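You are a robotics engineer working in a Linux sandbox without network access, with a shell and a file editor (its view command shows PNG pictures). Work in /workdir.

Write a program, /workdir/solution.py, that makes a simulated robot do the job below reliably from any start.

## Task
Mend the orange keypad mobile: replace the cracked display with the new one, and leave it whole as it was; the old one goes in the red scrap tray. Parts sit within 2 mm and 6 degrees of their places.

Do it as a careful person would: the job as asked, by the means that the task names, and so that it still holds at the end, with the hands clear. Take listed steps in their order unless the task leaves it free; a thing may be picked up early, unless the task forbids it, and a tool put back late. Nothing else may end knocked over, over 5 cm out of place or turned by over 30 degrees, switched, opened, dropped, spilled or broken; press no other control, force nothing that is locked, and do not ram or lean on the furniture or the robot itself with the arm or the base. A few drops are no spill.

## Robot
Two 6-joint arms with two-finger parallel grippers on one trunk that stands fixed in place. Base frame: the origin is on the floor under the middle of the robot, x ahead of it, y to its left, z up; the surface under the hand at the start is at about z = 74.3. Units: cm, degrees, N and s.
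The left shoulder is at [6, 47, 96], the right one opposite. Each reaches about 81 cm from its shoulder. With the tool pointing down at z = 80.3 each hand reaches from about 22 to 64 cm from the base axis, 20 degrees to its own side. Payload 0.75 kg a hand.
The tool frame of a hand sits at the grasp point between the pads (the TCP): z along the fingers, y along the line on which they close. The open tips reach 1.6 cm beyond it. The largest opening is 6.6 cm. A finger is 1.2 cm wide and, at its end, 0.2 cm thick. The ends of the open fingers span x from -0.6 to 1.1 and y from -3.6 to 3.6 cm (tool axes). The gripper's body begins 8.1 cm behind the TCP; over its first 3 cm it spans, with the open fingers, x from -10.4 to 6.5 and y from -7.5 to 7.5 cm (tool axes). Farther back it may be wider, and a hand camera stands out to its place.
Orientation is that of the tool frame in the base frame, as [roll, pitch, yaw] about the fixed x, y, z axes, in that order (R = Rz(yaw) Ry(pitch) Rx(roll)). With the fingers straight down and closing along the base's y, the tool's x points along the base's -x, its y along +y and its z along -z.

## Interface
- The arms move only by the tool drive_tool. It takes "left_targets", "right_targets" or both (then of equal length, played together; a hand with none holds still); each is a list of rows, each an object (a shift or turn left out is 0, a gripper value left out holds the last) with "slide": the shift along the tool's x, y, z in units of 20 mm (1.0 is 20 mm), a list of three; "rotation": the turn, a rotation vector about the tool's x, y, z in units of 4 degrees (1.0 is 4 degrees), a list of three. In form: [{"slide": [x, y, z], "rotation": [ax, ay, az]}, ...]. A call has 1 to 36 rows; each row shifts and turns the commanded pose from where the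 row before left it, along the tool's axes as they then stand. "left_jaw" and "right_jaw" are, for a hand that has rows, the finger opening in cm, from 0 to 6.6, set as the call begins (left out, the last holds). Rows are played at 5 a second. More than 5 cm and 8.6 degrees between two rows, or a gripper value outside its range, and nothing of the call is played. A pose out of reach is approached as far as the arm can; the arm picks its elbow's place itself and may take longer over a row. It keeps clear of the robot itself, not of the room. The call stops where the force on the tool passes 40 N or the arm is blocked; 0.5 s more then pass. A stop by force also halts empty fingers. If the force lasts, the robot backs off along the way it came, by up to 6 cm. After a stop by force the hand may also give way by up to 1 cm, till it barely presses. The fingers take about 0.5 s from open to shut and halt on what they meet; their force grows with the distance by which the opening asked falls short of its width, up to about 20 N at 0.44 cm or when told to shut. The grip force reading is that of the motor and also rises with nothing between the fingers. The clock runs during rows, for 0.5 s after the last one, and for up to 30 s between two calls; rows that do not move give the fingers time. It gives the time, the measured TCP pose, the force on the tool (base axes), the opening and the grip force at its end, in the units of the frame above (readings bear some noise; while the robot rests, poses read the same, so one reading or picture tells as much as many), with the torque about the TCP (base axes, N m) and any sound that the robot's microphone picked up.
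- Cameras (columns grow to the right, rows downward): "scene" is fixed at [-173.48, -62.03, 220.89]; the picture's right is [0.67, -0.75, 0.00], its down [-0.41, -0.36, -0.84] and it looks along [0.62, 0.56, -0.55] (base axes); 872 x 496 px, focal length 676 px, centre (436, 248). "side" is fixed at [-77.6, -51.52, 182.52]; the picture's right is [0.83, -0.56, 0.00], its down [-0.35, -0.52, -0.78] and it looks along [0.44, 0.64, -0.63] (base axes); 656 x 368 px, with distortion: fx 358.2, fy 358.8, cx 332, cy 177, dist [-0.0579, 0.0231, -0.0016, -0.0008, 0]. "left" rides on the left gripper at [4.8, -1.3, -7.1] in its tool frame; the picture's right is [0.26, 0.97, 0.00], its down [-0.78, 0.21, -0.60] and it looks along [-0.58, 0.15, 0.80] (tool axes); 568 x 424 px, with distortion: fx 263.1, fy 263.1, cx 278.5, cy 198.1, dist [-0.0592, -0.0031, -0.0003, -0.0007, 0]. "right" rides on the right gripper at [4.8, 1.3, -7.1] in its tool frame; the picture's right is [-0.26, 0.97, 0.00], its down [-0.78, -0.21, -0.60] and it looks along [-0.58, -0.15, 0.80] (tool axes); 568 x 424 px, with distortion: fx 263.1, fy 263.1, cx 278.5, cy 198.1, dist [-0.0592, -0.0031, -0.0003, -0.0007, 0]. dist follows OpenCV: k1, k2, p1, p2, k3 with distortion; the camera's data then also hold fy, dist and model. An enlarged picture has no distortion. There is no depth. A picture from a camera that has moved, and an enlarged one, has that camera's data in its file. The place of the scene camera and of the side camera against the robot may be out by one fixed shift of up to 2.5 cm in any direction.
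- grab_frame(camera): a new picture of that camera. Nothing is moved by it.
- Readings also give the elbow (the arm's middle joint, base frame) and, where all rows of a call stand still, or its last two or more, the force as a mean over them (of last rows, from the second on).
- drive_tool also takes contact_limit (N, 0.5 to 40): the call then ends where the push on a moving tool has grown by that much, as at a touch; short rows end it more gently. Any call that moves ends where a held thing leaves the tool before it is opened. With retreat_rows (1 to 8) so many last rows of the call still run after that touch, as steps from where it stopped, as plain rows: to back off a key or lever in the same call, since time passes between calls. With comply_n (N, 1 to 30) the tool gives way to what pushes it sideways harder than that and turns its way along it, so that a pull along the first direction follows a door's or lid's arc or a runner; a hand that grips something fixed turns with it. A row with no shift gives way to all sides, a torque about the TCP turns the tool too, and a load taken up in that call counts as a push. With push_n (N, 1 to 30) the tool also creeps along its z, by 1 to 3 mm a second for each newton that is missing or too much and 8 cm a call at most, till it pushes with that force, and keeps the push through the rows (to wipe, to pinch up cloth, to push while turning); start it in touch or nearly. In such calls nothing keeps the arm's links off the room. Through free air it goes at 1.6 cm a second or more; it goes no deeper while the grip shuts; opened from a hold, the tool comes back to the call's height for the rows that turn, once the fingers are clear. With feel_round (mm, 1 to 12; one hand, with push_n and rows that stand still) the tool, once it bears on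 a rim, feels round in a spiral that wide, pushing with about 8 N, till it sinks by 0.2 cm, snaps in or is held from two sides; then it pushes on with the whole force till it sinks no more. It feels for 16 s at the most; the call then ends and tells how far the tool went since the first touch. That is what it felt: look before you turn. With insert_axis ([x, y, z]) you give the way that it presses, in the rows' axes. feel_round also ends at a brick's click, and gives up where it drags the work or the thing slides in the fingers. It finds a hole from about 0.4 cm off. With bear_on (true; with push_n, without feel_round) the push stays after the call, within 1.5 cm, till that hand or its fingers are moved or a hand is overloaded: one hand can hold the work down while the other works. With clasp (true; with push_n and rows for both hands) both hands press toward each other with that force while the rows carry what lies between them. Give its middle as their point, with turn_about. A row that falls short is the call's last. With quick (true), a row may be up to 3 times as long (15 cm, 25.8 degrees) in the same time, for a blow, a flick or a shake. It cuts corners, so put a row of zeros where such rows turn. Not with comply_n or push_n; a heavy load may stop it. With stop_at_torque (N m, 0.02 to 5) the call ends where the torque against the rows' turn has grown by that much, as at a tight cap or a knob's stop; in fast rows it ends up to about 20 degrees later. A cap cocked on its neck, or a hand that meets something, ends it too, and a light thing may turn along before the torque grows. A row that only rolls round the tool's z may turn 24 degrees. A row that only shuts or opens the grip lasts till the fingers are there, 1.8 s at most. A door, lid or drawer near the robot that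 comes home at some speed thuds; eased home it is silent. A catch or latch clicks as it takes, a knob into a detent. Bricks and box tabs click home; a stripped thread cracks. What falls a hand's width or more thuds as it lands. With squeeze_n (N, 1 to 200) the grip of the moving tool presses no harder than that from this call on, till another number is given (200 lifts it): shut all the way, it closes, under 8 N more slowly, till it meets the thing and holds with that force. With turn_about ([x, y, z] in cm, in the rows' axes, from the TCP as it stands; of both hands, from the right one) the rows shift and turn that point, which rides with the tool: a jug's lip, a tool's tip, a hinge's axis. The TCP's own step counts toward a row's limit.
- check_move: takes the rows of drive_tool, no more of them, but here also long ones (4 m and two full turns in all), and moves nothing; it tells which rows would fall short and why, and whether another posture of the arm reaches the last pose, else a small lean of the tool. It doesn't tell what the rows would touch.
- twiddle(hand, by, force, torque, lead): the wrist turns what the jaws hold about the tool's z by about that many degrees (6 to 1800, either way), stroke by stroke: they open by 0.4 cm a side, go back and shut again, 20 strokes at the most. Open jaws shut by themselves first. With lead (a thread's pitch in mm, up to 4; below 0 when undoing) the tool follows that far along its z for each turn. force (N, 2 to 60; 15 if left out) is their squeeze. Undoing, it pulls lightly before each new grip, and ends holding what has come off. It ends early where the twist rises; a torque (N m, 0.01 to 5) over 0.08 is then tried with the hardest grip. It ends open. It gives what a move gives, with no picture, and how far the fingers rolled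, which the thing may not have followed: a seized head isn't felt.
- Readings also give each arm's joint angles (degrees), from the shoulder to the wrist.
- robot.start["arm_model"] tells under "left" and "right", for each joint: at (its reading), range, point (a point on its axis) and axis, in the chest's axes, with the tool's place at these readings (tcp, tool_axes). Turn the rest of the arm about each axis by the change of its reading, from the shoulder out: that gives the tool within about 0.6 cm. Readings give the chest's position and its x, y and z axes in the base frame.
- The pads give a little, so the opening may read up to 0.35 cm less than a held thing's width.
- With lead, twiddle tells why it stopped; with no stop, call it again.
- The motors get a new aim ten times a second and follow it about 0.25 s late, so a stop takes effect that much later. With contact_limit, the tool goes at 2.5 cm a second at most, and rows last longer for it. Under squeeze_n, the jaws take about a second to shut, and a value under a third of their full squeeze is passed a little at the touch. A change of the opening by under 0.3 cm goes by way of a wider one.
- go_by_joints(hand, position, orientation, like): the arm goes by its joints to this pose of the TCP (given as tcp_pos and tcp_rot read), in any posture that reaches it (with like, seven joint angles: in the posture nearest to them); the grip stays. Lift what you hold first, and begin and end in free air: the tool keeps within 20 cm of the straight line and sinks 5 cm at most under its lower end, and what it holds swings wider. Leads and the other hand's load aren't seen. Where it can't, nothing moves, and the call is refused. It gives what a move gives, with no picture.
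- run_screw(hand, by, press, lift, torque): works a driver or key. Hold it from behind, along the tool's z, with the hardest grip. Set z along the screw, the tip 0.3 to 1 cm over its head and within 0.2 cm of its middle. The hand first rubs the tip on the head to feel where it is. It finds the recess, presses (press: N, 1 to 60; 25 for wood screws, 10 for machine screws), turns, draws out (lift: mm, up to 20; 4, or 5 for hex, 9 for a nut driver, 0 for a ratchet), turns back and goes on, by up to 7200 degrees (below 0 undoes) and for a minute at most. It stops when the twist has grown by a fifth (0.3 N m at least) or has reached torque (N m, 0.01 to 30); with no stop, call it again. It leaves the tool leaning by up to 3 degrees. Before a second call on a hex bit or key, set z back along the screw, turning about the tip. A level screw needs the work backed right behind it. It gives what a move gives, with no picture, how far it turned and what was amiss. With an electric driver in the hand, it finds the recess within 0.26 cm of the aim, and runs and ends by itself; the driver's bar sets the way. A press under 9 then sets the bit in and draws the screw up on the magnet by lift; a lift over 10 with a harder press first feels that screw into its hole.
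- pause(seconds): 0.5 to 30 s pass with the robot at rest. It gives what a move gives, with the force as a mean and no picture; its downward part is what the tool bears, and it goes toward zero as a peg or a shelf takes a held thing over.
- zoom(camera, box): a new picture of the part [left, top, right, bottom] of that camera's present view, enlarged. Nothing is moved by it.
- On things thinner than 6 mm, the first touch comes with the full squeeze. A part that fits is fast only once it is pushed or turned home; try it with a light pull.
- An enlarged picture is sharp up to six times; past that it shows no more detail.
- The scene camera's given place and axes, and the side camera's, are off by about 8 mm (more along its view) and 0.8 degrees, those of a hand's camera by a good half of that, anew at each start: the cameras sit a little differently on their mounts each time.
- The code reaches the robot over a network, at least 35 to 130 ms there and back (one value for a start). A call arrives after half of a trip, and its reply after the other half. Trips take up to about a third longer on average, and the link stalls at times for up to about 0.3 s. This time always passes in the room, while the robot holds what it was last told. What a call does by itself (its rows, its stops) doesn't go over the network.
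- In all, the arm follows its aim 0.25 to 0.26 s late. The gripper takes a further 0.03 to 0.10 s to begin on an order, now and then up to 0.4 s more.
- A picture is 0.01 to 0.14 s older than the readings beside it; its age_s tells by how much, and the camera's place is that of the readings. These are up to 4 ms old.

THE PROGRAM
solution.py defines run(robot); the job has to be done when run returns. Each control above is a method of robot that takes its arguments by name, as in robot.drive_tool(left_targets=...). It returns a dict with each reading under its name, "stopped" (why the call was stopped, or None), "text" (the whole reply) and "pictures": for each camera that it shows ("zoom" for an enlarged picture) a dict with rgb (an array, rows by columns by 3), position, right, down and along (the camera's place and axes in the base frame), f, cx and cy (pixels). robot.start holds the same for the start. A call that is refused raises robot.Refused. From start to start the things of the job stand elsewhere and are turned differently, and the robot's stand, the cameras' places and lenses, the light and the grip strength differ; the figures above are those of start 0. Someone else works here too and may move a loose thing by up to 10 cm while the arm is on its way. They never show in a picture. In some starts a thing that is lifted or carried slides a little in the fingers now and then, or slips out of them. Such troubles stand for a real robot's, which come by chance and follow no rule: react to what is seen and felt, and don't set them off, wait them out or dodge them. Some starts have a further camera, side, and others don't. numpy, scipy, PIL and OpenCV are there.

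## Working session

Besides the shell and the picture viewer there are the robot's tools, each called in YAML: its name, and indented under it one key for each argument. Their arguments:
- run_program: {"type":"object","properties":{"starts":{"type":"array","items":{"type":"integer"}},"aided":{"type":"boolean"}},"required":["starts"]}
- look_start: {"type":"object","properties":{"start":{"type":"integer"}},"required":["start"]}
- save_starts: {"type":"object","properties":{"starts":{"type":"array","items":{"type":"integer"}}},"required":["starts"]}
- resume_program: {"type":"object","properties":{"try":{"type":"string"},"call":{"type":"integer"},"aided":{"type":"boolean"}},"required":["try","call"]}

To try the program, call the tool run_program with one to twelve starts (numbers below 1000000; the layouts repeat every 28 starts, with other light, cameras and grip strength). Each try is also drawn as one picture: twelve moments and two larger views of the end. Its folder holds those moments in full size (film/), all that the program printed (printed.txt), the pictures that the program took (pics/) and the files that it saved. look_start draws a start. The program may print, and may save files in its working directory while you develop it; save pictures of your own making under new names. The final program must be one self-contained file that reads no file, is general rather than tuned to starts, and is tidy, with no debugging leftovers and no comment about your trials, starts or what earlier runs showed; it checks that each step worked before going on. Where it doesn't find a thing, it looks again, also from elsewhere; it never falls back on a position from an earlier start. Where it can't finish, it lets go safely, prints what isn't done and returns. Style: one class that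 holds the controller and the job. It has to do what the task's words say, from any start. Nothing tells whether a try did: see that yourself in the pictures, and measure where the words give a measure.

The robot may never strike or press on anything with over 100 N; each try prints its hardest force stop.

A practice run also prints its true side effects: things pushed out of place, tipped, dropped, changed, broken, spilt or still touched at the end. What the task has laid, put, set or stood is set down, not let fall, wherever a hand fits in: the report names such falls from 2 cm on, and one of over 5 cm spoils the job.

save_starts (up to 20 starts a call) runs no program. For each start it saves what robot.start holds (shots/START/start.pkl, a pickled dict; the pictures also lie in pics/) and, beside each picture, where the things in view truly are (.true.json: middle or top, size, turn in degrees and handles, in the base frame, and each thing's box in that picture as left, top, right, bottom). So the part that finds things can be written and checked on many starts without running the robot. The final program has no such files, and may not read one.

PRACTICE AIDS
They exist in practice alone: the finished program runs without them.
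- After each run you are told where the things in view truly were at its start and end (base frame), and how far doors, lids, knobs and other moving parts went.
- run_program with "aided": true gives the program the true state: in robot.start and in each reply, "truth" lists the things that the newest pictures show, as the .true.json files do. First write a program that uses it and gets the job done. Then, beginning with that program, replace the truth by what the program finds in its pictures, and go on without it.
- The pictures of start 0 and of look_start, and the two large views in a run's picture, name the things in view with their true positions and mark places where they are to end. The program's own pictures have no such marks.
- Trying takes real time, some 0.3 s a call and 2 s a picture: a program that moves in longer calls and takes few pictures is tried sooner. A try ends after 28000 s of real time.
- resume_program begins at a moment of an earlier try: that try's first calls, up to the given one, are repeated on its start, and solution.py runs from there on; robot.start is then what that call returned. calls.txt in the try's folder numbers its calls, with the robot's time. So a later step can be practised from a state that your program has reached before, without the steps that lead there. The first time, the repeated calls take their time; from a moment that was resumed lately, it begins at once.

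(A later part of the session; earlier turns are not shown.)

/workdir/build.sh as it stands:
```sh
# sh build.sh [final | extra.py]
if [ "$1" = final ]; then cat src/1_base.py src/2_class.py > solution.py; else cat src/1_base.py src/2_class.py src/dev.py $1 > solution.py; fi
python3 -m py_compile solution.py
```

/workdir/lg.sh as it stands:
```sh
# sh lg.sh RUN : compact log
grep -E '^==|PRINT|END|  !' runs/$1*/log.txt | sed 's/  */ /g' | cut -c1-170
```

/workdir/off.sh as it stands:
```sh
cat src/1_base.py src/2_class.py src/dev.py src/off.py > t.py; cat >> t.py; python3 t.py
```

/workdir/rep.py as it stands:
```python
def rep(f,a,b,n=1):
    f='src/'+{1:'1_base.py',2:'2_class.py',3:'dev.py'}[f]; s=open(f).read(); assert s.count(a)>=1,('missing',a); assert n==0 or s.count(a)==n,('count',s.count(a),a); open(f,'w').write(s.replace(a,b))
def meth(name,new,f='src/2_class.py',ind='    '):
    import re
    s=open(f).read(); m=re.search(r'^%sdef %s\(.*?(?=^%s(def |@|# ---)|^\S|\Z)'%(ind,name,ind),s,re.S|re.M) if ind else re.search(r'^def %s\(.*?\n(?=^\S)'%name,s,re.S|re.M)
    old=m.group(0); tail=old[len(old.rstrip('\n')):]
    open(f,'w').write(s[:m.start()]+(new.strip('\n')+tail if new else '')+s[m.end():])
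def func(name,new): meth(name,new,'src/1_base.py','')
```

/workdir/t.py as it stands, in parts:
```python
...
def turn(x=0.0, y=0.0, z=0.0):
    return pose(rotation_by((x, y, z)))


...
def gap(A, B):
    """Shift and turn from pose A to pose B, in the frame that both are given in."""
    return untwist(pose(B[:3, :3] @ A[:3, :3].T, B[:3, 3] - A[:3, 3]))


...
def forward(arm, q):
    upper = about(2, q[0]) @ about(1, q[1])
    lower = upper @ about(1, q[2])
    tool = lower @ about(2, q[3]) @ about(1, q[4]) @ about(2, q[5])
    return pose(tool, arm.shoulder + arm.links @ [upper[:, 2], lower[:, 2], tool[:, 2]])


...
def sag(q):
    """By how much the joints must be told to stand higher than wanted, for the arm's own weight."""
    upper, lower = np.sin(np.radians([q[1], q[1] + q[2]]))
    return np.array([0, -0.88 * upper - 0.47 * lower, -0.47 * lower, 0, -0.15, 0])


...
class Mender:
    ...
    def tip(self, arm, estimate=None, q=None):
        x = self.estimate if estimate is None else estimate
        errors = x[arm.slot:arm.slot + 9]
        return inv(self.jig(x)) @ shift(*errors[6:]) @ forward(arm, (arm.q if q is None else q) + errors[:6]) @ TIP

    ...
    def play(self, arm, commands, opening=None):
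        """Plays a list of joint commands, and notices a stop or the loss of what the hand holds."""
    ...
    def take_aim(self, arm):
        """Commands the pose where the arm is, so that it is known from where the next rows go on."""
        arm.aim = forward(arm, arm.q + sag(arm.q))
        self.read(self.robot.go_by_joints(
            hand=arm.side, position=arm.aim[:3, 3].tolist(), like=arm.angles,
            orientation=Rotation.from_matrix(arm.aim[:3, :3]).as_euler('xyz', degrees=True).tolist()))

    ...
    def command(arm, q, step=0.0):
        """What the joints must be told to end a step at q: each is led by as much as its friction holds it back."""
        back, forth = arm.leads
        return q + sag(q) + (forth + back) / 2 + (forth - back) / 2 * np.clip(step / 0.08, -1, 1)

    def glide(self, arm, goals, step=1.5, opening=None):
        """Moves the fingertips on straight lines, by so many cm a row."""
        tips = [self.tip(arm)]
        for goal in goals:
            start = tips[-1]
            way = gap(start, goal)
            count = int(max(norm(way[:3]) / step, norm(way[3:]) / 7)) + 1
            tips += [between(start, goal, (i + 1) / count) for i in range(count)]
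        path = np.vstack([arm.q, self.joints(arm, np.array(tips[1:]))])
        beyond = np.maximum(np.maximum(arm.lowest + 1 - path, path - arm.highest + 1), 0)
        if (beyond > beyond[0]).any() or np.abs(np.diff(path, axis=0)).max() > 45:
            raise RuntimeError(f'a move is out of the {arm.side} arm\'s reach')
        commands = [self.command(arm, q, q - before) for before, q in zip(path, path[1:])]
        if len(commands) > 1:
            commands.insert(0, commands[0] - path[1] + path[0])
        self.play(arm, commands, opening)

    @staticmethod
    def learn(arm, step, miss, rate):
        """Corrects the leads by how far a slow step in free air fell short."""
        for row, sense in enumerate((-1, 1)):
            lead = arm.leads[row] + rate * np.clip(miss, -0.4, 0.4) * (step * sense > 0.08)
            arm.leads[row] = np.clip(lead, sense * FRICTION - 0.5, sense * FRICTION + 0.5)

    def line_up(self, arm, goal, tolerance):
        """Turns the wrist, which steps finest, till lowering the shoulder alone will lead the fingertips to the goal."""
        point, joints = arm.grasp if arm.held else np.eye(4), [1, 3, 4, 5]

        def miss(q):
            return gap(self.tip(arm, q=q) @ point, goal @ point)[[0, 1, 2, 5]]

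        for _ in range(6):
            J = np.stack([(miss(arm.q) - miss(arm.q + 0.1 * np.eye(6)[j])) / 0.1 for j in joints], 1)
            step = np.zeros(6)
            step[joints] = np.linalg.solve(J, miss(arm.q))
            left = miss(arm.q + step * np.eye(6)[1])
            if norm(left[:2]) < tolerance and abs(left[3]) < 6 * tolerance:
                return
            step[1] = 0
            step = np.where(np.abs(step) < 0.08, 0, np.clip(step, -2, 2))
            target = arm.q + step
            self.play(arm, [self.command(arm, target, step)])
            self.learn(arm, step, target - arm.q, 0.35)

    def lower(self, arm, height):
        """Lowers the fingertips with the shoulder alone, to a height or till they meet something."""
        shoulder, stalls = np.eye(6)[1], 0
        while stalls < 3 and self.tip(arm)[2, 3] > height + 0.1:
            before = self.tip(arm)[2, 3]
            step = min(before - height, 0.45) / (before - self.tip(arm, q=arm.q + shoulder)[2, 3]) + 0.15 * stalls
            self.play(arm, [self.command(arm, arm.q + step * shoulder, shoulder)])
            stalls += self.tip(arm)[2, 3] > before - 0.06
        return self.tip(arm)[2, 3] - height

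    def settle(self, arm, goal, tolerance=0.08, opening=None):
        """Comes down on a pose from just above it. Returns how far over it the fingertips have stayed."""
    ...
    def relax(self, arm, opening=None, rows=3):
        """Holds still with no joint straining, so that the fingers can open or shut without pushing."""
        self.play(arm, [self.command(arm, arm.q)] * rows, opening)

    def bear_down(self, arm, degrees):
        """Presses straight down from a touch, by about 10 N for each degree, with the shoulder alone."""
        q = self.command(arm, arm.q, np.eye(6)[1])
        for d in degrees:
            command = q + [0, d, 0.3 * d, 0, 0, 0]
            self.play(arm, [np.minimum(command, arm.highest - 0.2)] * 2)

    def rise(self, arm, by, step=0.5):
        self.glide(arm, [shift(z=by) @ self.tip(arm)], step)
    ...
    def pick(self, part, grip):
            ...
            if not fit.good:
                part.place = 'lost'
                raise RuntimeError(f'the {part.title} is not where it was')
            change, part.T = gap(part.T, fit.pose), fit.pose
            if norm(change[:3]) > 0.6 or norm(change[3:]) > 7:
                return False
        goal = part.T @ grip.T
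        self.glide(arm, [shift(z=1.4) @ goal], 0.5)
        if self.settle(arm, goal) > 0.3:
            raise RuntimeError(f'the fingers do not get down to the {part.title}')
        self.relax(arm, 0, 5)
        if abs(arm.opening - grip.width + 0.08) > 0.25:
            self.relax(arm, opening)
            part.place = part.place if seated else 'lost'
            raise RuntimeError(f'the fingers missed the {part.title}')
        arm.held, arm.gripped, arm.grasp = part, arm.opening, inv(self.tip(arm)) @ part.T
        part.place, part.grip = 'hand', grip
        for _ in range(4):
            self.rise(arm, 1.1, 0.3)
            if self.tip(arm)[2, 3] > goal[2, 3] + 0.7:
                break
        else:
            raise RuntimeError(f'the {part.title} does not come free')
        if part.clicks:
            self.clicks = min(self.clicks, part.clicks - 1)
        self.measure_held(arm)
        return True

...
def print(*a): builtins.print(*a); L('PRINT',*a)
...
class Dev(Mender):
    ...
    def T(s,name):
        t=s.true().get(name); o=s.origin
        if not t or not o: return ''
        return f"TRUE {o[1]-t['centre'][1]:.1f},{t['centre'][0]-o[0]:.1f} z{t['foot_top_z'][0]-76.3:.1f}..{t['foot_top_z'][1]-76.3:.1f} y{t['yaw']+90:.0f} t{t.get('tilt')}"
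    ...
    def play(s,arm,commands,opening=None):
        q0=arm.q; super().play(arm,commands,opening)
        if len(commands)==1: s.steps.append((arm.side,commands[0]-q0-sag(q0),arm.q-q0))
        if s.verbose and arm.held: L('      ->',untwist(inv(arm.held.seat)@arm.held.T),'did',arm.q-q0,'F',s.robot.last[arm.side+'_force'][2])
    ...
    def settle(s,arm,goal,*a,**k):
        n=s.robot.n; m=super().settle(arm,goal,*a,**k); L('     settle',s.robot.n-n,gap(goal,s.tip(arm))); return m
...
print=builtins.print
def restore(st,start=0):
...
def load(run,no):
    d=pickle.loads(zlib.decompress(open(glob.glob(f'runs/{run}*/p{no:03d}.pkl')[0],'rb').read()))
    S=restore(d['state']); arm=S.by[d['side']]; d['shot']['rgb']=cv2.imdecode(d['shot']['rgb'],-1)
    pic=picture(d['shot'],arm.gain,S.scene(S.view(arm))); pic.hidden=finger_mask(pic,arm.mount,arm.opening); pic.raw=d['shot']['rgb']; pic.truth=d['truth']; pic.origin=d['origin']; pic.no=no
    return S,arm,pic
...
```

```bash
cd /workdir && cat runs/028*/log.txt | cut -c1-200 | head -30; sh off.sh <<'E'
rec,st=pickle.load(open(glob.glob('runs/028*/rec.pkl')[0],'rb')); S=restore(st); arm=S.arms[0]
q0=rec[1][3]
for tag,t,a,q,F in rec:
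    J=np.stack([gap(forward(arm,q),forward(arm,q+.01*d))*100 for d in np.eye(6)],1); J[:3]*=.01*180/np.pi
    tau=J.T@F
    f=lambda v:' '.join(f'{x:5.2f}' for x in v)
    print(f'{tag:5s}',f((a-q0-sag(q0))[[1,2,4]]),'|q',f(q-q0),'|tau',f(tau[[1,2,4]]))
E
```

```text
time: 12.4
left_tcp_pos: [44.98, 4.33, 82.83]
left_tcp_rot: [-179.7, -15.1, -90.1]
left_force: [1.2, 0.2, 0.5]
left_moment: [0.11, 0.05, -0.04]
left_grip_width: 6.61
left_grip_force: 0.0
left_joint angles: [43.9, 46.3, 0.0, 63.8, 12.4, 59.7, 128.5]
left_elbow: [24.57, 28.99, 112.35]
right_tcp_pos: [29.89, -34.79, 97.49]
right_tcp_rot: [179.5, 0.3, 135.0]
right_force: [2.4, 1.2, 0.2]
right_moment: [0.0, 0.05, 0.0]
right_grip_width: 6.6
right_grip_force: 0.0
right_joint angles: [27.2, -14.9, 0.0, 122.4, -0.1, 71.9, 72.2]
right_elbow: [4.19, -47.93, 126.35]
left joints allow a turn about the tool's z of: [300.0, -40.0]
chest position: [0.01, -0.01, 95.99]
chest axes: [[1.0, 0.0, 0.0], [0.0, 1.0, 0.0], [0.0, 0.0, 1.0]]
go    -0.69 -0.75  1.71 |q -0.00 -0.98 -0.94  0.07  1.74 -0.49 |tau  1.04  2.07  1.26
down   1.04  0.28  0.10 |q  0.00  0.00  0.00  0.00  0.00  0.00 |tau -0.27 -0.26 -0.07
hold   0.00 -0.00  0.00 |q  0.03  0.13 -0.06 -0.07  0.16  0.08 |tau  1.17  1.66  0.82
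hold   0.00 -0.00  0.00 |q  0.03  0.11 -0.07 -0.07  0.18  0.07 |tau  0.77  1.44  0.82
hold   0.00 -0.00  0.00 |q  0.03  0.13 -0.14 -0.06  0.24  0.06 |tau  0.77  1.31  0.69
hold   0.00 -0.00  0.00 |q  0.03  0.05  0.01 -0.09  0.03  0.09 |tau  0.76  1.19  0.61
hold   0.00 -0.00  0.00 |q  0.01  0.04 -0.04 -0.07  0.08  0.05 |tau  0.66  1.25  0.70
hold   0.00 -0.00  0.00 |q  0.01  0.06 -0.10 -0.07  0.12  0.04 |tau  0.28  0.84  0.56
hold   0.00 -0.00  0.00 |q  0.01  0.09 -0.17 -0.06  0.16  0.03 |tau  0.52  1.04  0.60
hold   0.00 -0.00  0.00 |q  0.01  0.08 -0.17 -0.06  0.17  0.02 |tau  0.58  0.91  0.49
roll   0.00 -0.00  0.00 |q  0.01  0.04 -0.04  0.02 -0.20  0.87 |tau -0.41 -1.01 -0.61
roll  -0.00  0.00 -0.00 |q  0.05  0.05  0.20  0.05 -0.48 -0.80 |tau -0.35 -1.24 -0.88
roll  -0.00  0.00 -0.00 |q  0.03  0.05  0.18  0.16 -0.27  0.57 |tau -0.81 -0.76 -0.33
roll  -0.00  0.00 -0.00 |q  0.03  0.05  0.18  0.01 -0.27 -0.51 |tau -0.27 -0.95 -0.65
roll  -0.00  0.00 -0.00 |q  0.02  0.07  0.14  0.01 -0.25  0.91 |tau  0.12 -0.67 -0.63
roll  -0.00  0.00 -0.00 |q  0.02  0.04  0.19 -0.10 -0.30 -0.37 |tau  0.15 -0.53 -0.51
roll  -0.00  0.00 -0.00 |q  0.01  0.02  0.22  0.05 -0.33  0.71 |tau -0.22 -0.94 -0.68
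roll  -0.00  0.00 -0.00 |q -0.01  0.04  0.17  0.20 -0.28 -0.74 |tau  0.20 -0.48 -0.46
roll  -0.00  0.00 -0.00 |q  0.04  0.03  0.19  0.03 -0.28  0.45 |tau -0.37 -0.93 -0.59
roll  -0.00  0.00 -0.00 |q  0.01  0.04  0.14  0.02 -0.22 -0.55 |tau -0.38 -0.59 -0.38
roll  -0.00  0.00 -0.00 |q  0.04  0.03  0.17 -0.12 -0.26  1.20 |tau  0.23 -0.32 -0.43
roll  -0.00  0.00 -0.00 |q  0.02  0.02  0.19 -0.15 -0.38 -0.54 |tau -0.37 -0.75 -0.48
roll  -0.00  0.00 -0.00 |q  0.02 -0.03  0.26  0.01 -0.44  0.83 |tau -0.19 -0.78 -0.50
roll  -0.00  0.00 -0.00 |q  0.00  0.02  0.17 -0.03 -0.33 -0.72 |tau  0.15 -0.75 -0.63
roll  -0.00  0.00 -0.00 |q  0.00  0.01  0.17  0.07 -0.29  0.97 |tau  0.02 -0.31 -0.22
roll  -0.00  0.00 -0.00 |q  0.01 -0.02  0.21  0.00 -0.37 -0.54 |tau  0.11  0.45  0.28
roll  -0.00  0.00 -0.00 |q  0.02 -0.05  0.25  0.01 -0.42  0.82 |tau  0.37  0.44  0.26
roll  -0.00  0.00 -0.00 |q  0.00 -0.03  0.19 -0.10 -0.38 -0.40 |tau  0.31  0.70  0.47
roll  -0.00  0.00 -0.00 |q  0.02 -0.01  0.05  0.03 -0.09  0.88 |tau  0.20  0.41  0.30
roll  -0.00  0.00 -0.00 |q  0.02 -0.11  0.21  0.16 -0.27 -0.91 |tau  0.12  0.41  0.29
roll  -0.00  0.00 -0.00 |q -0.00 -0.07  0.06  0.21 -0.22  0.28 |tau  0.76  1.49  0.86
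roll  -0.00  0.00 -0.00 |q  0.01 -0.04 -0.02 -0.08 -0.16 -0.45 |tau  0.38  0.79  0.46
roll  -0.00  0.00 -0.00 |q -0.01 -0.06 -0.07  0.02 -0.21  0.83 |tau -0.51 -1.10 -0.65
roll  -0.00  0.00 -0.00 |q -0.01 -0.03 -0.13  0.03  0.15 -0.83 |tau  0.74  1.12  0.61
pitch -0.00  0.00  0.70 |q -0.01 -0.05 -0.14 -0.01  0.23 -0.24 |tau  0.04 -0.03 -0.13
pitch -0.00  0.00 -0.70 |q -0.00 -0.04 -0.15  0.02 -0.46 -0.05 |tau  0.15  0.47  0.41
pitch  0.00  0.00  0.70 |q  0.03 -0.08 -0.12  0.06  0.49 -0.03 |tau  0.01  0.21  0.09
pitch -0.00  0.00 -0.70 |q  0.01 -0.07 -0.10 -0.04 -0.26 -0.00 |tau  0.45  0.65  0.43
pitch  0.00  0.00  0.70 |q -0.01 -0.03 -0.18  0.06  0.33 -0.17 |tau  0.47  0.65  0.28
pitch -0.00  0.00 -0.70 |q  0.02 -0.03 -0.21  0.21 -0.28 -0.13 |tau  0.03  0.28  0.33
pitch  0.00  0.00  0.70 |q -0.01 -0.04 -0.18  0.19  0.20 -0.14 |tau -0.53 -1.22 -0.88
pitch -0.00  0.00 -0.70 |q  0.03 -0.05  0.04 -0.04 -0.74  0.14 |tau -0.16 -1.10 -0.80
pitch  0.00  0.00  0.70 |q  0.00 -0.11  0.20 -0.01 -0.25 -0.07 |tau -0.48 -1.33 -0.99
pitch -0.00  0.00 -0.70 |q  0.00 -0.07  0.29 -0.12 -0.76  0.20 |tau -0.24 -0.62 -0.32
pitch  0.00  0.00  0.70 |q  0.02 -0.18  0.45 -0.14  0.18  0.14 |tau  0.20 -0.17 -0.29
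pitch -0.00  0.00 -0.70 |q  0.00 -0.06  0.24 -0.04 -0.79  0.15 |tau  0.29 -0.48 -0.44
pitch  0.00  0.00  0.70 |q  0.02 -0.09  0.28 -0.01  0.12  0.15 |tau  0.11 -0.78 -0.77
pitch -0.00  0.00 -0.70 |q  0.02 -0.06  0.12 -0.01 -0.05  0.03 |tau  1.18  1.58  0.96
pitch  0.00  0.00  0.70 |q  0.02 -0.10  0.13 -0.03  0.47  0.04 |tau  0.56  0.59  0.21
pitch -0.00  0.00 -0.70 |q -0.01 -0.08  0.07  0.17 -0.65 -0.09 |tau -0.12 -0.63 -0.40
hold  -0.00  0.00 -0.00 |q  0.02 -0.11  0.13  0.18 -0.05 -0.16 |tau  1.29  1.83  0.93
hold  -0.00  0.00 -0.00 |q  0.02 -0.13  0.12  0.18 -0.03 -0.17 |tau  0.56  1.22  0.72
hold  -0.00  0.00 -0.00 |q  0.02 -0.09  0.03  0.17  0.05 -0.07 |tau  0.42  1.09  0.69
hold  -0.00  0.00 -0.00 |q  0.02 -0.07 -0.04  0.17  0.10 -0.08 |tau  0.80  1.15  0.58
hold  -0.00  0.00 -0.00 |q  0.02 -0.11  0.05  0.15 -0.09 -0.06 |tau  0.46  1.01  0.61
hold  -0.00  0.00 -0.00 |q  0.02 -0.13  0.04  0.15 -0.07 -0.07 |tau  1.43  1.57  0.70
sh    -0.00  0.00 -0.00 |q  0.02 -0.10 -0.03  0.16 -0.03 -0.08 |tau  1.23  1.27  0.50
sh     0.15  0.00 -0.00 |q  0.02 -0.10 -0.03  0.16 -0.03 -0.08 |tau -0.67 -0.58 -0.16
sh     0.30  0.00 -0.00 |q  0.04 -0.09  0.01  0.13 -0.21 -0.04 |tau -0.82 -1.43 -0.78
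sh     0.45  0.00 -0.00 |q  0.03 -0.10  0.05  0.13 -0.24 -0.05 |tau -0.99 -0.91 -0.37
sh     0.60  0.00 -0.00 |q  0.04 -0.11  0.08  0.12 -0.27 -0.03 |tau -0.20 -0.48 -0.29
sh     0.75  0.00 -0.00 |q  0.03 -0.12  0.51  0.11 -0.55 -0.06 |tau -0.68 -0.97 -0.48
sh     0.90  0.00 -0.00 |q  0.03 -0.12  0.54  0.11 -0.58 -0.04 |tau -0.34 -0.01  0.21
sh     1.05  0.00 -0.00 |q -0.00  0.05  0.42  0.18 -0.24 -0.20 |tau  0.43  1.42  0.94
sh     1.20  0.00 -0.00 |q  0.02  0.11  0.40  0.10 -0.19 -0.12 |tau -0.97  0.07  0.47
sh     1.35  0.00 -0.00 |q -0.01  0.22  0.40  0.16 -0.38 -0.17 |tau -0.81  0.05  0.44
sh     1.50  0.00 -0.00 |q -0.01  0.39  0.48  0.24 -0.58 -0.26 |tau -0.39  0.22  0.44
sh     1.65  0.00 -0.00 |q -0.01  0.71  0.29  0.19 -0.35 -0.22 |tau  0.05  1.19  0.90
sh     1.80  0.00 -0.00 |q  0.01  0.83  0.34  0.20 -0.39 -0.26 |tau  0.53  1.24  0.81
sh     1.95  0.00 -0.00 |q  0.02  0.78  0.50  0.15 -0.77 -0.21 |tau -1.09 -0.96 -0.26
sh     1.95  0.00 -0.00 |q -0.02  0.82  0.43  0.25 -0.70 -0.30 |tau -0.70 -0.62 -0.16
sh     1.65  0.00 -0.00 |q -0.01  0.86  0.40  0.19 -0.49 -0.26 |tau  0.70  1.91  1.24
sh     1.35  0.00 -0.00 |q -0.06  0.84  0.47  0.21 -0.40 -0.32 |tau -0.12  0.05  0.13
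sh     1.05  0.00 -0.00 |q -0.10  0.85  0.43  0.15 -0.30 -0.32 |tau  0.78  1.23  0.66
sh     0.75  0.00 -0.00 |q -0.11  0.85  0.20  0.18 -0.08 -0.40 |tau  0.73  0.71  0.26
sh     0.45  0.00 -0.00 |q -0.11  0.81  0.06  0.16 -0.19 -0.41 |tau  0.42 -0.69 -0.64
sh     0.15  0.00 -0.00 |q -0.10  0.86 -0.08  0.12  0.11 -0.40 |tau  1.55  1.09  0.21
sh    -0.15  0.00 -0.00 |q -0.11  0.83 -0.06  0.11 -0.02 -0.41 |tau  0.81 -0.84 -1.00
sh    -0.45  0.00 -0.00 |q -0.11  0.74 -0.07  0.12  0.08 -0.42 |tau  1.16  0.17 -0.41
sh    -0.75  0.00 -0.00 |q -0.12  0.04  0.07 -0.04 -0.39 -0.36 |tau -0.44 -2.30 -1.70
sh    -1.05  0.00 -0.00 |q -0.12 -0.10 -0.06 -0.04 -0.26 -0.32 |tau  0.17 -1.68 -1.53
sh    -1.35  0.00 -0.00 |q -0.10 -0.48  0.20  0.15 -0.49 -0.32 |tau -0.67 -2.38 -1.66
sh    -1.65  0.00 -0.00 |q -0.11 -0.72  0.32 -0.02 -0.33 -0.18 |tau  0.73 -0.36 -0.70
sh    -1.95  0.00 -0.00 |q -0.08 -1.15  0.29  0.19 -0.21 -0.15 |tau  0.33 -0.75 -0.75
el    -0.00  0.00 -0.00 |q -0.08 -1.15  0.39  0.07 -0.35  0.03 |tau -1.21 -1.15 -0.42
el     0.00  0.20  0.00 |q -0.04 -1.15  0.53 -0.03 -0.40  0.14 |tau -0.01  0.63  0.48
el    -0.00  0.40 -0.00 |q -0.08 -1.09  0.64  0.09 -0.39 -0.02 |tau -1.48 -1.42 -0.54
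el     0.00  0.60 -0.00 |q -0.05 -1.16  0.89 -0.02 -0.49  0.10 |tau -1.17 -1.01 -0.36
el     0.00  0.80 -0.00 |q -0.05 -1.18  1.09 -0.02 -0.52  0.14 |tau -0.72 -0.95 -0.50
el     0.00  1.00 -0.00 |q -0.06 -1.11  1.22  0.01 -0.46  0.05 |tau -0.73 -0.46 -0.05
el    -0.00  1.20 -0.00 |q -0.07 -1.14  1.44  0.01 -0.51  0.08 |tau -0.99 -0.97 -0.40
el    -0.00  1.40 -0.00 |q -0.06 -1.08  1.64  0.03 -0.50  0.03 |tau -1.19 -1.11 -0.37
el    -0.00  1.40 -0.00 |q -0.06 -1.09  1.71  0.02 -0.56  0.04 |tau -0.70 -0.77 -0.28
el    -0.00  1.20 -0.00 |q -0.09 -1.06  1.68  0.12 -0.50 -0.03 |tau -0.53  0.37  0.45
el     0.00  1.00 -0.00 |q -0.04 -1.06  1.67 -0.03 -0.32  0.09 |tau -0.46  0.27  0.45
el     0.00  0.80 -0.00 |q -0.06 -1.03  1.37  0.06 -0.12  0.08 |tau  0.30  1.90  1.39
el     0.00  0.60 -0.00 |q -0.09 -0.93  1.15  0.06 -0.15  0.02 |tau -0.08  0.76  0.68
el    -0.00  0.40 -0.00 |q -0.08 -0.76  0.70  0.06 -0.16 -0.02 |tau  0.70  1.92  1.23
el     0.00  0.20 -0.00 |q -0.08 -0.75  0.67  0.06 -0.14 -0.03 |tau -0.10  0.92  0.91
el    -0.00  0.00 -0.00 |q -0.07 -0.73  0.35  0.04 -0.11  0.03 |tau  0.42  1.69  1.19
el    -0.00 -0.20 -0.00 |q -0.09 -0.72  0.24  0.04 -0.14 -0.00 |tau  0.55  1.06  0.70
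el    -0.00 -0.40  0.00 |q -0.07 -0.67 -0.27  0.03  0.04  0.03 |tau  0.17  0.86  0.66
el    -0.00 -0.60 -0.00 |q -0.08 -0.65 -0.30  0.04  0.05  0.02 |tau  0.55  1.44  1.03
el    -0.00 -0.80 -0.00 |q -0.08 -0.63 -0.37  0.04  0.09  0.01 |tau  0.13  1.23  0.95
el     0.00 -1.00  0.00 |q -0.07 -0.65 -0.35  0.00 -0.18  0.03 |tau  0.84  1.33  0.83
el     0.00 -1.20  0.00 |q -0.13 -0.68 -0.44  0.09 -0.29 -0.10 |tau  0.51  1.58  1.06
```

```bash
cd /workdir && sh off.sh <<'E'
rec,st=pickle.load(open(glob.glob('runs/028*/rec.pkl')[0],'rb')); S=restore(st); arm=S.arms[0]
q0=rec[1][3]; T0=forward(arm,q0); W=turn(z=-q0[0])[:3,:3]
for i,(tag,t,a,q,F) in enumerate(rec):
    if tag in('roll','pitch') and i%3: continue
    f=lambda v:' '.join(f'{x:5.2f}' for x in v)
    g=gap(T0,forward(arm,q)); c=gap(T0,forward(arm,a))
    print(f'{tag:5s} cmd',f((W@c[:3])[[0,2]]),f((W@c[3:])[[1]]),'| is',f((W@g[:3])),f((W@g[3:])[[1]]),'| F',f((W@F[:3])),f((W@F[3:])[[1]]))
E
```

```text
go    cmd  0.46  2.47 -1.50 | is  0.10 -0.04  1.41 -0.14 | F -7.00  0.06 -0.60 -0.13
down  cmd  0.15  0.26 -0.40 | is  0.00  0.00  0.00  0.00 | F  0.73  0.98  0.50  0.11
hold  cmd  0.53  1.46 -1.77 | is -0.05  0.01 -0.10  0.21 | F -4.88  0.02 -1.20 -0.17
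hold  cmd  0.53  1.46 -1.77 | is -0.05  0.01 -0.08  0.21 | F -4.89 -0.69 -0.50 -0.16
hold  cmd  0.53  1.46 -1.77 | is -0.04  0.01 -0.06  0.21 | F -4.30  0.72 -0.60 -0.15
hold  cmd  0.53  1.46 -1.77 | is -0.02  0.01 -0.05  0.07 | F -3.75 -0.00 -0.70 -0.14
hold  cmd  0.53  1.46 -1.77 | is -0.01 -0.01 -0.02  0.07 | F -4.24 -0.06 -0.40 -0.13
hold  cmd  0.53  1.46 -1.77 | is -0.00 -0.01 -0.01  0.07 | F -3.27 -0.65  0.10 -0.09
hold  cmd  0.53  1.46 -1.77 | is  0.01 -0.01  0.00  0.07 | F -3.69 -0.50 -0.30 -0.14
hold  cmd  0.53  1.46 -1.77 | is  0.01 -0.01  0.01  0.07 | F -2.83 -0.09 -0.50 -0.09
roll  cmd  0.53  1.46 -1.96 | is -0.01  0.09 -0.14 -0.14 | F  1.43  0.96  1.10  0.01
roll  cmd  0.53  1.46 -1.59 | is -0.00  0.00 -0.12 -0.00 | F  2.69  0.09 -0.90 -0.01
roll  cmd  0.53  1.46 -1.96 | is -0.01  0.06 -0.12 -0.14 | F  3.40  0.08  0.00  0.08
roll  cmd  0.53  1.46 -1.59 | is  0.04 -0.01 -0.09 -0.07 | F  2.48  0.45  0.10  0.02
roll  cmd  0.53  1.46 -1.96 | is  0.01  0.04 -0.09 -0.28 | F  1.55 -0.31 -0.30  0.06
roll  cmd  0.53  1.46 -1.59 | is  0.04 -0.01 -0.05 -0.14 | F -2.33  0.11  0.00  0.01
roll  cmd  0.53  1.46 -1.96 | is  0.06  0.07  0.04 -0.28 | F -5.09  0.09 -0.40 -0.14
roll  cmd  0.53  1.46 -1.59 | is  0.02 -0.01  0.09  0.14 | F -3.30  1.12 -0.60 -0.04
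pitch cmd  0.29  1.41 -1.09 | is -0.08  0.03  0.12  0.28 | F -1.20 -0.05  0.00 -0.15
pitch cmd  0.77  1.50 -2.46 | is  0.21  0.09  0.15 -0.49 | F -0.93 -0.76  0.40  0.13
pitch cmd  0.29  1.41 -1.09 | is  0.01  0.01  0.01 -0.14 | F  4.52 -0.37 -0.40 -0.12
pitch cmd  0.77  1.50 -2.46 | is  0.16  0.02 -0.02 -0.62 | F  3.10 -0.48 -1.00  0.12
pitch cmd  0.29  1.41 -1.09 | is -0.21 -0.00 -0.00  0.49 | F -1.48  0.10 -0.80 -0.10
hold  cmd  0.53  1.46 -1.77 | is -0.03  0.07  0.03 -0.00 | F -5.30  0.31 -1.30 -0.16
hold  cmd  0.53  1.46 -1.77 | is -0.03  0.07  0.05 -0.00 | F -4.30  0.58 -0.20 -0.12
hold  cmd  0.53  1.46 -1.77 | is -0.01  0.07  0.06 -0.00 | F -4.10 -0.07  0.00 -0.12
hold  cmd  0.53  1.46 -1.77 | is  0.00  0.07  0.08 -0.00 | F -3.32 -0.01 -0.80 -0.09
hold  cmd  0.53  1.46 -1.77 | is  0.03  0.07  0.08 -0.14 | F -3.63 -1.13 -0.20 -0.13
hold  cmd  0.53  1.46 -1.77 | is  0.03  0.07  0.10 -0.14 | F -3.68 -0.36 -1.80 -0.09
sh    cmd  0.53  1.46 -1.77 | is  0.04  0.07  0.11 -0.14 | F -2.90 -0.16 -1.70 -0.13
sh    cmd  0.50  1.30 -1.62 | is  0.04  0.07  0.11 -0.14 | F  1.14  0.69  1.10  0.11
sh    cmd  0.47  1.15 -1.47 | is  0.09  0.08  0.09 -0.28 | F  4.66 -0.65  0.60  0.13
sh    cmd  0.44  1.00 -1.32 | is  0.08  0.08  0.08 -0.28 | F  1.54 -0.59  1.30 -0.04
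sh    cmd  0.41  0.85 -1.17 | is  0.07  0.08  0.07 -0.28 | F  1.69 -0.31  0.00  0.02
sh    cmd  0.37  0.69 -1.02 | is -0.05  0.08 -0.14 -0.14 | F  2.90 -0.12  0.70  0.11
sh    cmd  0.34  0.54 -0.87 | is -0.05  0.09 -0.15 -0.14 | F -0.48  0.93  1.00  0.17
sh    cmd  0.31  0.39 -0.72 | is -0.15  0.06 -0.28  0.28 | F -5.59 -0.11  0.30 -0.15
sh    cmd  0.27  0.24 -0.57 | is -0.17  0.06 -0.33  0.35 | F -2.53  0.90  2.40  0.07
sh    cmd  0.24  0.09 -0.42 | is -0.13  0.05 -0.43  0.28 | F -1.90  0.39  2.10  0.14
sh    cmd  0.21 -0.06 -0.27 | is -0.15  0.08 -0.64  0.35 | F -1.64 -0.46  1.30  0.14
sh    cmd  0.17 -0.22 -0.12 | is -0.20  0.05 -0.86  0.69 | F -5.45 -0.11  1.00 -0.14
sh    cmd  0.14 -0.37  0.03 | is -0.25  0.08 -1.01  0.83 | F -4.24  0.08  0.10 -0.01
sh    cmd  0.10 -0.52  0.18 | is -0.18  0.09 -1.02  0.56 | F  1.98 -0.18  1.70  0.17
sh    cmd  0.10 -0.52  0.18 | is -0.19  0.08 -1.04  0.63 | F  1.26 -0.45  1.10  0.11
sh    cmd  0.17 -0.22 -0.12 | is -0.25  0.06 -1.07  0.83 | F -7.07  0.13  0.30 -0.13
sh    cmd  0.24  0.09 -0.42 | is -0.32  0.01 -1.09  0.97 | F -0.43 -0.27  0.40  0.05
sh    cmd  0.31  0.39 -0.72 | is -0.33 -0.04 -1.08  1.04 | F -3.82 -0.07 -0.60 -0.11
sh    cmd  0.37  0.69 -1.02 | is -0.29 -0.06 -0.97  1.04 | F -1.48  0.38 -1.00 -0.05
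sh    cmd  0.44  1.00 -1.32 | is -0.17 -0.05 -0.85  0.76 | F  4.44 -0.58 -1.50  0.18
sh    cmd  0.50  1.30 -1.62 | is -0.21 -0.07 -0.84  0.97 | F -1.35 -0.19 -2.60 -0.13
sh    cmd  0.56  1.61 -1.92 | is -0.17 -0.08 -0.81  0.83 | F  5.94  0.03 -2.70  0.09
sh    cmd  0.62  1.91 -2.22 | is -0.18 -0.07 -0.72  0.83 | F  1.77 -0.10 -2.70 -0.15
sh    cmd  0.68  2.22 -2.52 | is  0.08 -0.11 -0.05 -0.21 | F  9.48  0.11 -1.20  0.12
sh    cmd  0.74  2.52 -2.82 | is  0.13 -0.12  0.15 -0.35 | F  7.77 -0.57 -2.20 -0.09
sh    cmd  0.79  2.83 -3.12 | is  0.16 -0.04  0.39 -0.69 | F  9.18 -0.60 -0.70  0.10
sh    cmd  0.85  3.14 -3.42 | is  0.10 -0.11  0.57 -0.69 | F  3.19  0.58 -2.20 -0.13
sh    cmd  0.90  3.44 -3.72 | is  0.17 -0.02  1.00 -1.04 | F  4.08 -1.07 -1.50 -0.04
el    cmd  0.53  1.46 -1.77 | is  0.17 -0.05  0.96 -1.11 | F  2.34  0.45  1.80  0.11
el    cmd  0.43  1.34 -1.57 | is  0.12 -0.04  0.89 -1.04 | F -3.04  0.13  0.50 -0.09
el    cmd  0.33  1.23 -1.37 | is  0.04 -0.04  0.76 -0.83 | F  2.83 -0.05  2.10  0.08
el    cmd  0.23  1.11 -1.17 | is -0.04 -0.03  0.70 -0.76 | F  1.62 -0.24  1.70  0.01
el    cmd  0.13  1.00 -0.97 | is -0.12 -0.03  0.61 -0.62 | F  2.39 -0.75  0.70 -0.02
el    cmd  0.03  0.89 -0.77 | is -0.23 -0.04  0.46 -0.35 | F  0.36  0.35  1.30  0.06
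el    cmd -0.07  0.78 -0.57 | is -0.32 -0.04  0.37 -0.21 | F  1.84 -0.03  1.30 -0.01
el    cmd -0.18  0.66 -0.37 | is -0.44 -0.03  0.20  0.07 | F  2.19  0.03  1.80  0.12
el    cmd -0.18  0.66 -0.37 | is -0.45 -0.03  0.17  0.07 | F  1.91  0.04  1.00  0.12
el    cmd -0.07  0.78 -0.57 | is -0.47 -0.03  0.15  0.14 | F -3.19 -0.44  1.40 -0.14
el    cmd  0.03  0.89 -0.77 | is -0.52 -0.04  0.16  0.28 | F -2.20 -0.17  1.40  0.06
el    cmd  0.13  1.00 -0.97 | is -0.44 -0.03  0.28  0.21 | F -7.94 -0.98  1.00 -0.15
el    cmd  0.23  1.11 -1.17 | is -0.34 -0.06  0.30  0.07 | F -3.46  0.42  1.00  0.05
el    cmd  0.33  1.23 -1.37 | is -0.14 -0.05  0.38 -0.21 | F -7.07  0.13  0.10 -0.14
el    cmd  0.43  1.34 -1.57 | is -0.14 -0.06  0.38 -0.21 | F -4.06 -1.41  1.30  0.13
el    cmd  0.53  1.46 -1.77 | is  0.01 -0.06  0.54 -0.49 | F -6.64  0.55  0.60 -0.07
el    cmd  0.63  1.57 -1.97 | is  0.08 -0.07  0.60 -0.62 | F -3.18  0.27 -0.10  0.09
el    cmd  0.73  1.68 -2.17 | is  0.27 -0.06  0.82 -0.90 | F -3.31  0.98  0.50  0.06
el    cmd  0.83  1.80 -2.37 | is  0.27 -0.07  0.82 -0.90 | F -5.03 -0.26  0.20  0.04
el    cmd  0.93  1.92 -2.57 | is  0.29 -0.07  0.83 -0.90 | F -5.37  0.24  0.80 -0.07
el    cmd  1.03  2.03 -2.77 | is  0.38 -0.06  0.86 -1.18 | F -3.75 -0.14 -0.50  0.08
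el    cmd  1.13  2.15 -2.97 | is  0.47 -0.09  0.95 -1.39 | F -6.09 -0.31  0.20 -0.12
```

```bash
cd /workdir && python3 - <<'E'
from rep import *
rep(2,"""        self.play(arm, commands, opening)

""","""        self.play(arm, commands, opening)
        arm.hold = self.command(arm, arm.q)

    def nudge(self, arm, step):
        \"\"\"Turns some joints by a small step, while the others keep the command that holds them.\"\"\"
        self.play(arm, [np.where(step == 0, arm.hold, self.command(arm, arm.q + step, step))])
        arm.hold = np.where(step == 0, arm.hold, self.command(arm, arm.q))

""")
rep(2,"""        arm.aim = forward(arm, arm.q + sag(arm.q))
""","""        arm.hold = self.command(arm, arm.q)
        arm.aim = forward(arm, arm.hold)
""")
meth('line_up','''
    def line_up(self, arm, goal, tolerance):
        """Turns the wrist, which steps finest, till lowering the shoulder alone will lead the fingertips to the goal."""
        point, joints, before = arm.grasp if arm.held else np.eye(4), [1, 3, 4, 5], np.inf

        def miss(q):
            return gap(self.tip(arm, q=q) @ point, goal @ point)[[0, 1, 2, 5]]

        for _ in range(6):
            J = np.stack([(miss(arm.q) - miss(arm.q + 0.1 * np.eye(6)[j])) / 0.1 for j in joints], 1)
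            step = np.zeros(6)
            step[joints] = np.linalg.solve(J, miss(arm.q))
            left = miss(arm.q + step * np.eye(6)[1])
            aside = norm(left[:2])
            if aside < tolerance and abs(left[3]) < 6 * tolerance or aside > max(0.3, 0.8 * before):
                return
            step[1], before = 0, aside
            step = np.where(np.abs(step) < 0.08, 0, np.clip(step, -2, 2))
            target = arm.q + step
            self.nudge(arm, step)
            self.learn(arm, step, target - arm.q, 0.35)
''')
rep(2,"""            self.play(arm, [self.command(arm, arm.q + step * shoulder, shoulder)])
""","""            self.nudge(arm, step * shoulder)
""")
rep(2,"""        self.play(arm, [self.command(arm, arm.q)] * rows, opening)
""","""        self.play(arm, [arm.hold] * rows, opening)
""")
rep(2,"""            self.play(arm, [np.minimum(command, arm.highest - 0.2)] * 2)
""","""            self.play(arm, [np.minimum(command, arm.highest - 0.2)] * 2)
        arm.hold = self.command(arm, arm.q)
""")
rep(2,"""        if self.settle(arm, goal) > 0.3:
            raise RuntimeError(f'the fingers do not get down to the {part.title}')
""","""        for _ in range(4):
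            if -0.17 < self.settle(arm, goal) < 0.3 and norm(gap(goal, self.tip(arm))[:2]) < 0.3:
                break
        else:
            raise RuntimeError(f'the fingers do not get to the {part.title}')
""")
E
sh build.sh
```

```text
(no output)
```

run_program:
  starts: [0]
  aided: true

```text
start 0: the program ran to its end; ended at 705 s after 408 calls; force stops 0; side effects: none; picture: runs/029_start0/film.png
truly, at the start (base frame, cm): new display middle [51.1, -11.9, 75.1], turned -89.0 degrees; front shell middle [45.0, 4.0, 76.9], turned -90.0 degrees; grey middle frame middle [45.0, 4.0, 77.3], turned -90.0 degrees; orange back cover middle [45.0, 4.0, 78.2], turned -90.0 degrees; red scrap tray top [38.8, -16.1, 74.7], turned 89.0 degrees; red scrap tray middle [38.8, -16.1, 75.5], turned 89.0 degrees; white spray pump middle [28.5, -34.3, 78.7], turned -90.0 degrees; yellow cloth middle [46.0, -37.5, 75.5]; phone repair leaflet middle [71.2, -4.8, 87.3], turned -91.0 degrees
truly, at the end (base frame, cm): new display middle [51.1, -11.9, 75.1], turned -89.0 degrees; blue main board middle [28.4, 7.8, 74.5], turned -90.0 degrees; green phone battery middle [37.2, -5.8, 74.8], turned -90.0 degrees; black speaker box middle [43.7, -7.5, 74.8], turned -90.0 degrees; front shell middle [45.0, 4.0, 76.9], turned -90.0 degrees; grey middle frame middle [53.4, 9.2, 75.0], turned -87.0 degrees; orange back cover middle [36.1, 5.5, 74.7], turned -90.0 degrees; cracked display middle [38.6, -16.1, 75.0], turned -90.0 degrees; red scrap tray top [38.6, -16.2, 74.7], turned 89.0 degrees; white spray pump middle [28.5, -34.3, 78.7], turned -90.0 degrees; yellow cloth middle [46.0, -37.5, 75.5]; red scrap tray middle [38.6, -16.2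, 75.5], turned 89.0 degrees
Trying again: the fingers missed the main board.
Trying again: the fingers missed the main board.
Trying again: the tray is not where it was.
Trying again: there is no way to move the cracked display.
Trying again: the cracked display is not where it was.
Trying again: the fingers missed the cracked display.
Trying again: the cracked display is not where it was.
Trying again: there is no way to move the cracked display.
Trying again: the fingers missed the cracked display.
Trying again: the cracked display is not where it was.
Trying again: the cracked display is not where it was.
Trying again: the fingers missed the cracked display.
Trying again: the cracked display is not where it was.
Trying again: the cracked display is not where it was.
Not finished: the cracked display could not be brought to the tray. Not in place: back cover, battery, speaker, camera module, middle frame, main board, cracked display, new display.
```

```bash
cd /workdir && sh lg.sh 029
```

```text
== pick cover from seat t=80.4 call 35 cpu 31 left at [0. 0. 0.4] dir 0 lean 15 cost 0.0
 ! 96.0 None ['heard: pop']
== pick battery from seat t=105.7 call 56 cpu 35 left at [0. 0. 0.69] dir 0 lean 15 cost 0.0
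 ! 117.5 None ['heard: pop']
== pick speaker from seat t=131.2 call 79 cpu 37 right at [0. 0. 0.67] dir 180 lean 15 cost 0.7
== pick camera from seat t=164.7 call 103 cpu 42 right at [-0.08 0. 0.67] dir 180 lean 15 cost 0.0
== pick frame from seat t=187.1 call 123 cpu 44 left at [0. 0. 0.6] dir 0 lean 15 cost 0.7
== pick board from seat t=217.4 call 145 cpu 49 left at [1.2 0. 0.28] dir 0 lean 15 cost 0.0
PRINT Trying again: the fingers missed the main board.
== pick board from seat t=233.9 call 158 cpu 50 left at [1.2 0. 0.28] dir 0 lean 15 cost 0.0
PRINT Trying again: the fingers missed the main board.
== pick board from seat t=249.7 call 172 cpu 51 left at [1.2 0. 0.28] dir 0 lean 15 cost 0.0
== pick old from seat t=276.7 call 196 cpu 54 right at [0. 0. 0.13] dir 180 lean 10 cost 1.1
PRINT Trying again: the tray is not where it was.
PRINT Trying again: there is no way to move the cracked display.
== pick old from loose t=346.3 call 244 cpu 81 right at [0. 0. 0.17] dir 180 lean 15 cost 0.0
== pick old from loose t=358.0 call 247 cpu 83 right at [ 0. -1.2 0.17] dir 90 lean 15 cost 6.5
PRINT Trying again: the cracked display is not where it was.
== pick old from loose t=394.9 call 264 cpu 105 right at [0. 0. 0.17] dir 0 lean 15 cost 0.0
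PRINT Trying again: the fingers missed the cracked display.
== pick old from loose t=431.4 call 286 cpu 123 right at [0. 0. 0.04] dir 0 lean 0 cost 6.0
PRINT Trying again: the cracked display is not where it was.
== pick old from loose t=461.6 call 299 cpu 139 right at [0. 0. 0.17] dir 180 lean 15 cost 0.0
PRINT Trying again: there is no way to move the cracked display.
== pick old from loose t=504.8 call 316 cpu 166 right at [0. 0. 0.17] dir 0 lean 15 cost 0.0
PRINT Trying again: the fingers missed the cracked display.
== pick old from loose t=525.7 call 330 cpu 173 right at [ 0. -1.2 0.17] dir 90 lean 15 cost 5.9
PRINT Trying again: the cracked display is not where it was.
== pick old from loose t=567.2 call 347 cpu 198 right at [0. 0. 0.17] dir 90 lean 15 cost 2.1
PRINT Trying again: the cracked display is not where it was.
== pick old from loose t=586.0 call 355 cpu 206 right at [ 0. -1.2 0.17] dir 90 lean 15 cost 8.2
PRINT Trying again: the fingers missed the cracked display.
== pick old from loose t=641.8 call 383 cpu 232 right at [ 0. -1.2 0.17] dir 90 lean 15 cost 4.7
PRINT Trying again: the cracked display is not where it was.
== pick old from loose t=682.4 call 400 cpu 255 right at [ 0. -1.2 0.17] dir 90 lean 15 cost 3.2
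PRINT Trying again: the cracked display is not where it was.
PRINT Not finished: the cracked display could not be brought to the tray. Not in place: back cover, battery, speaker, camera module, middle frame, main board, cracked dis
END t 705.4 calls 408 pics 145 cpu 256 jig [ 44.92 3.63 76.06 -90.3 ]
```

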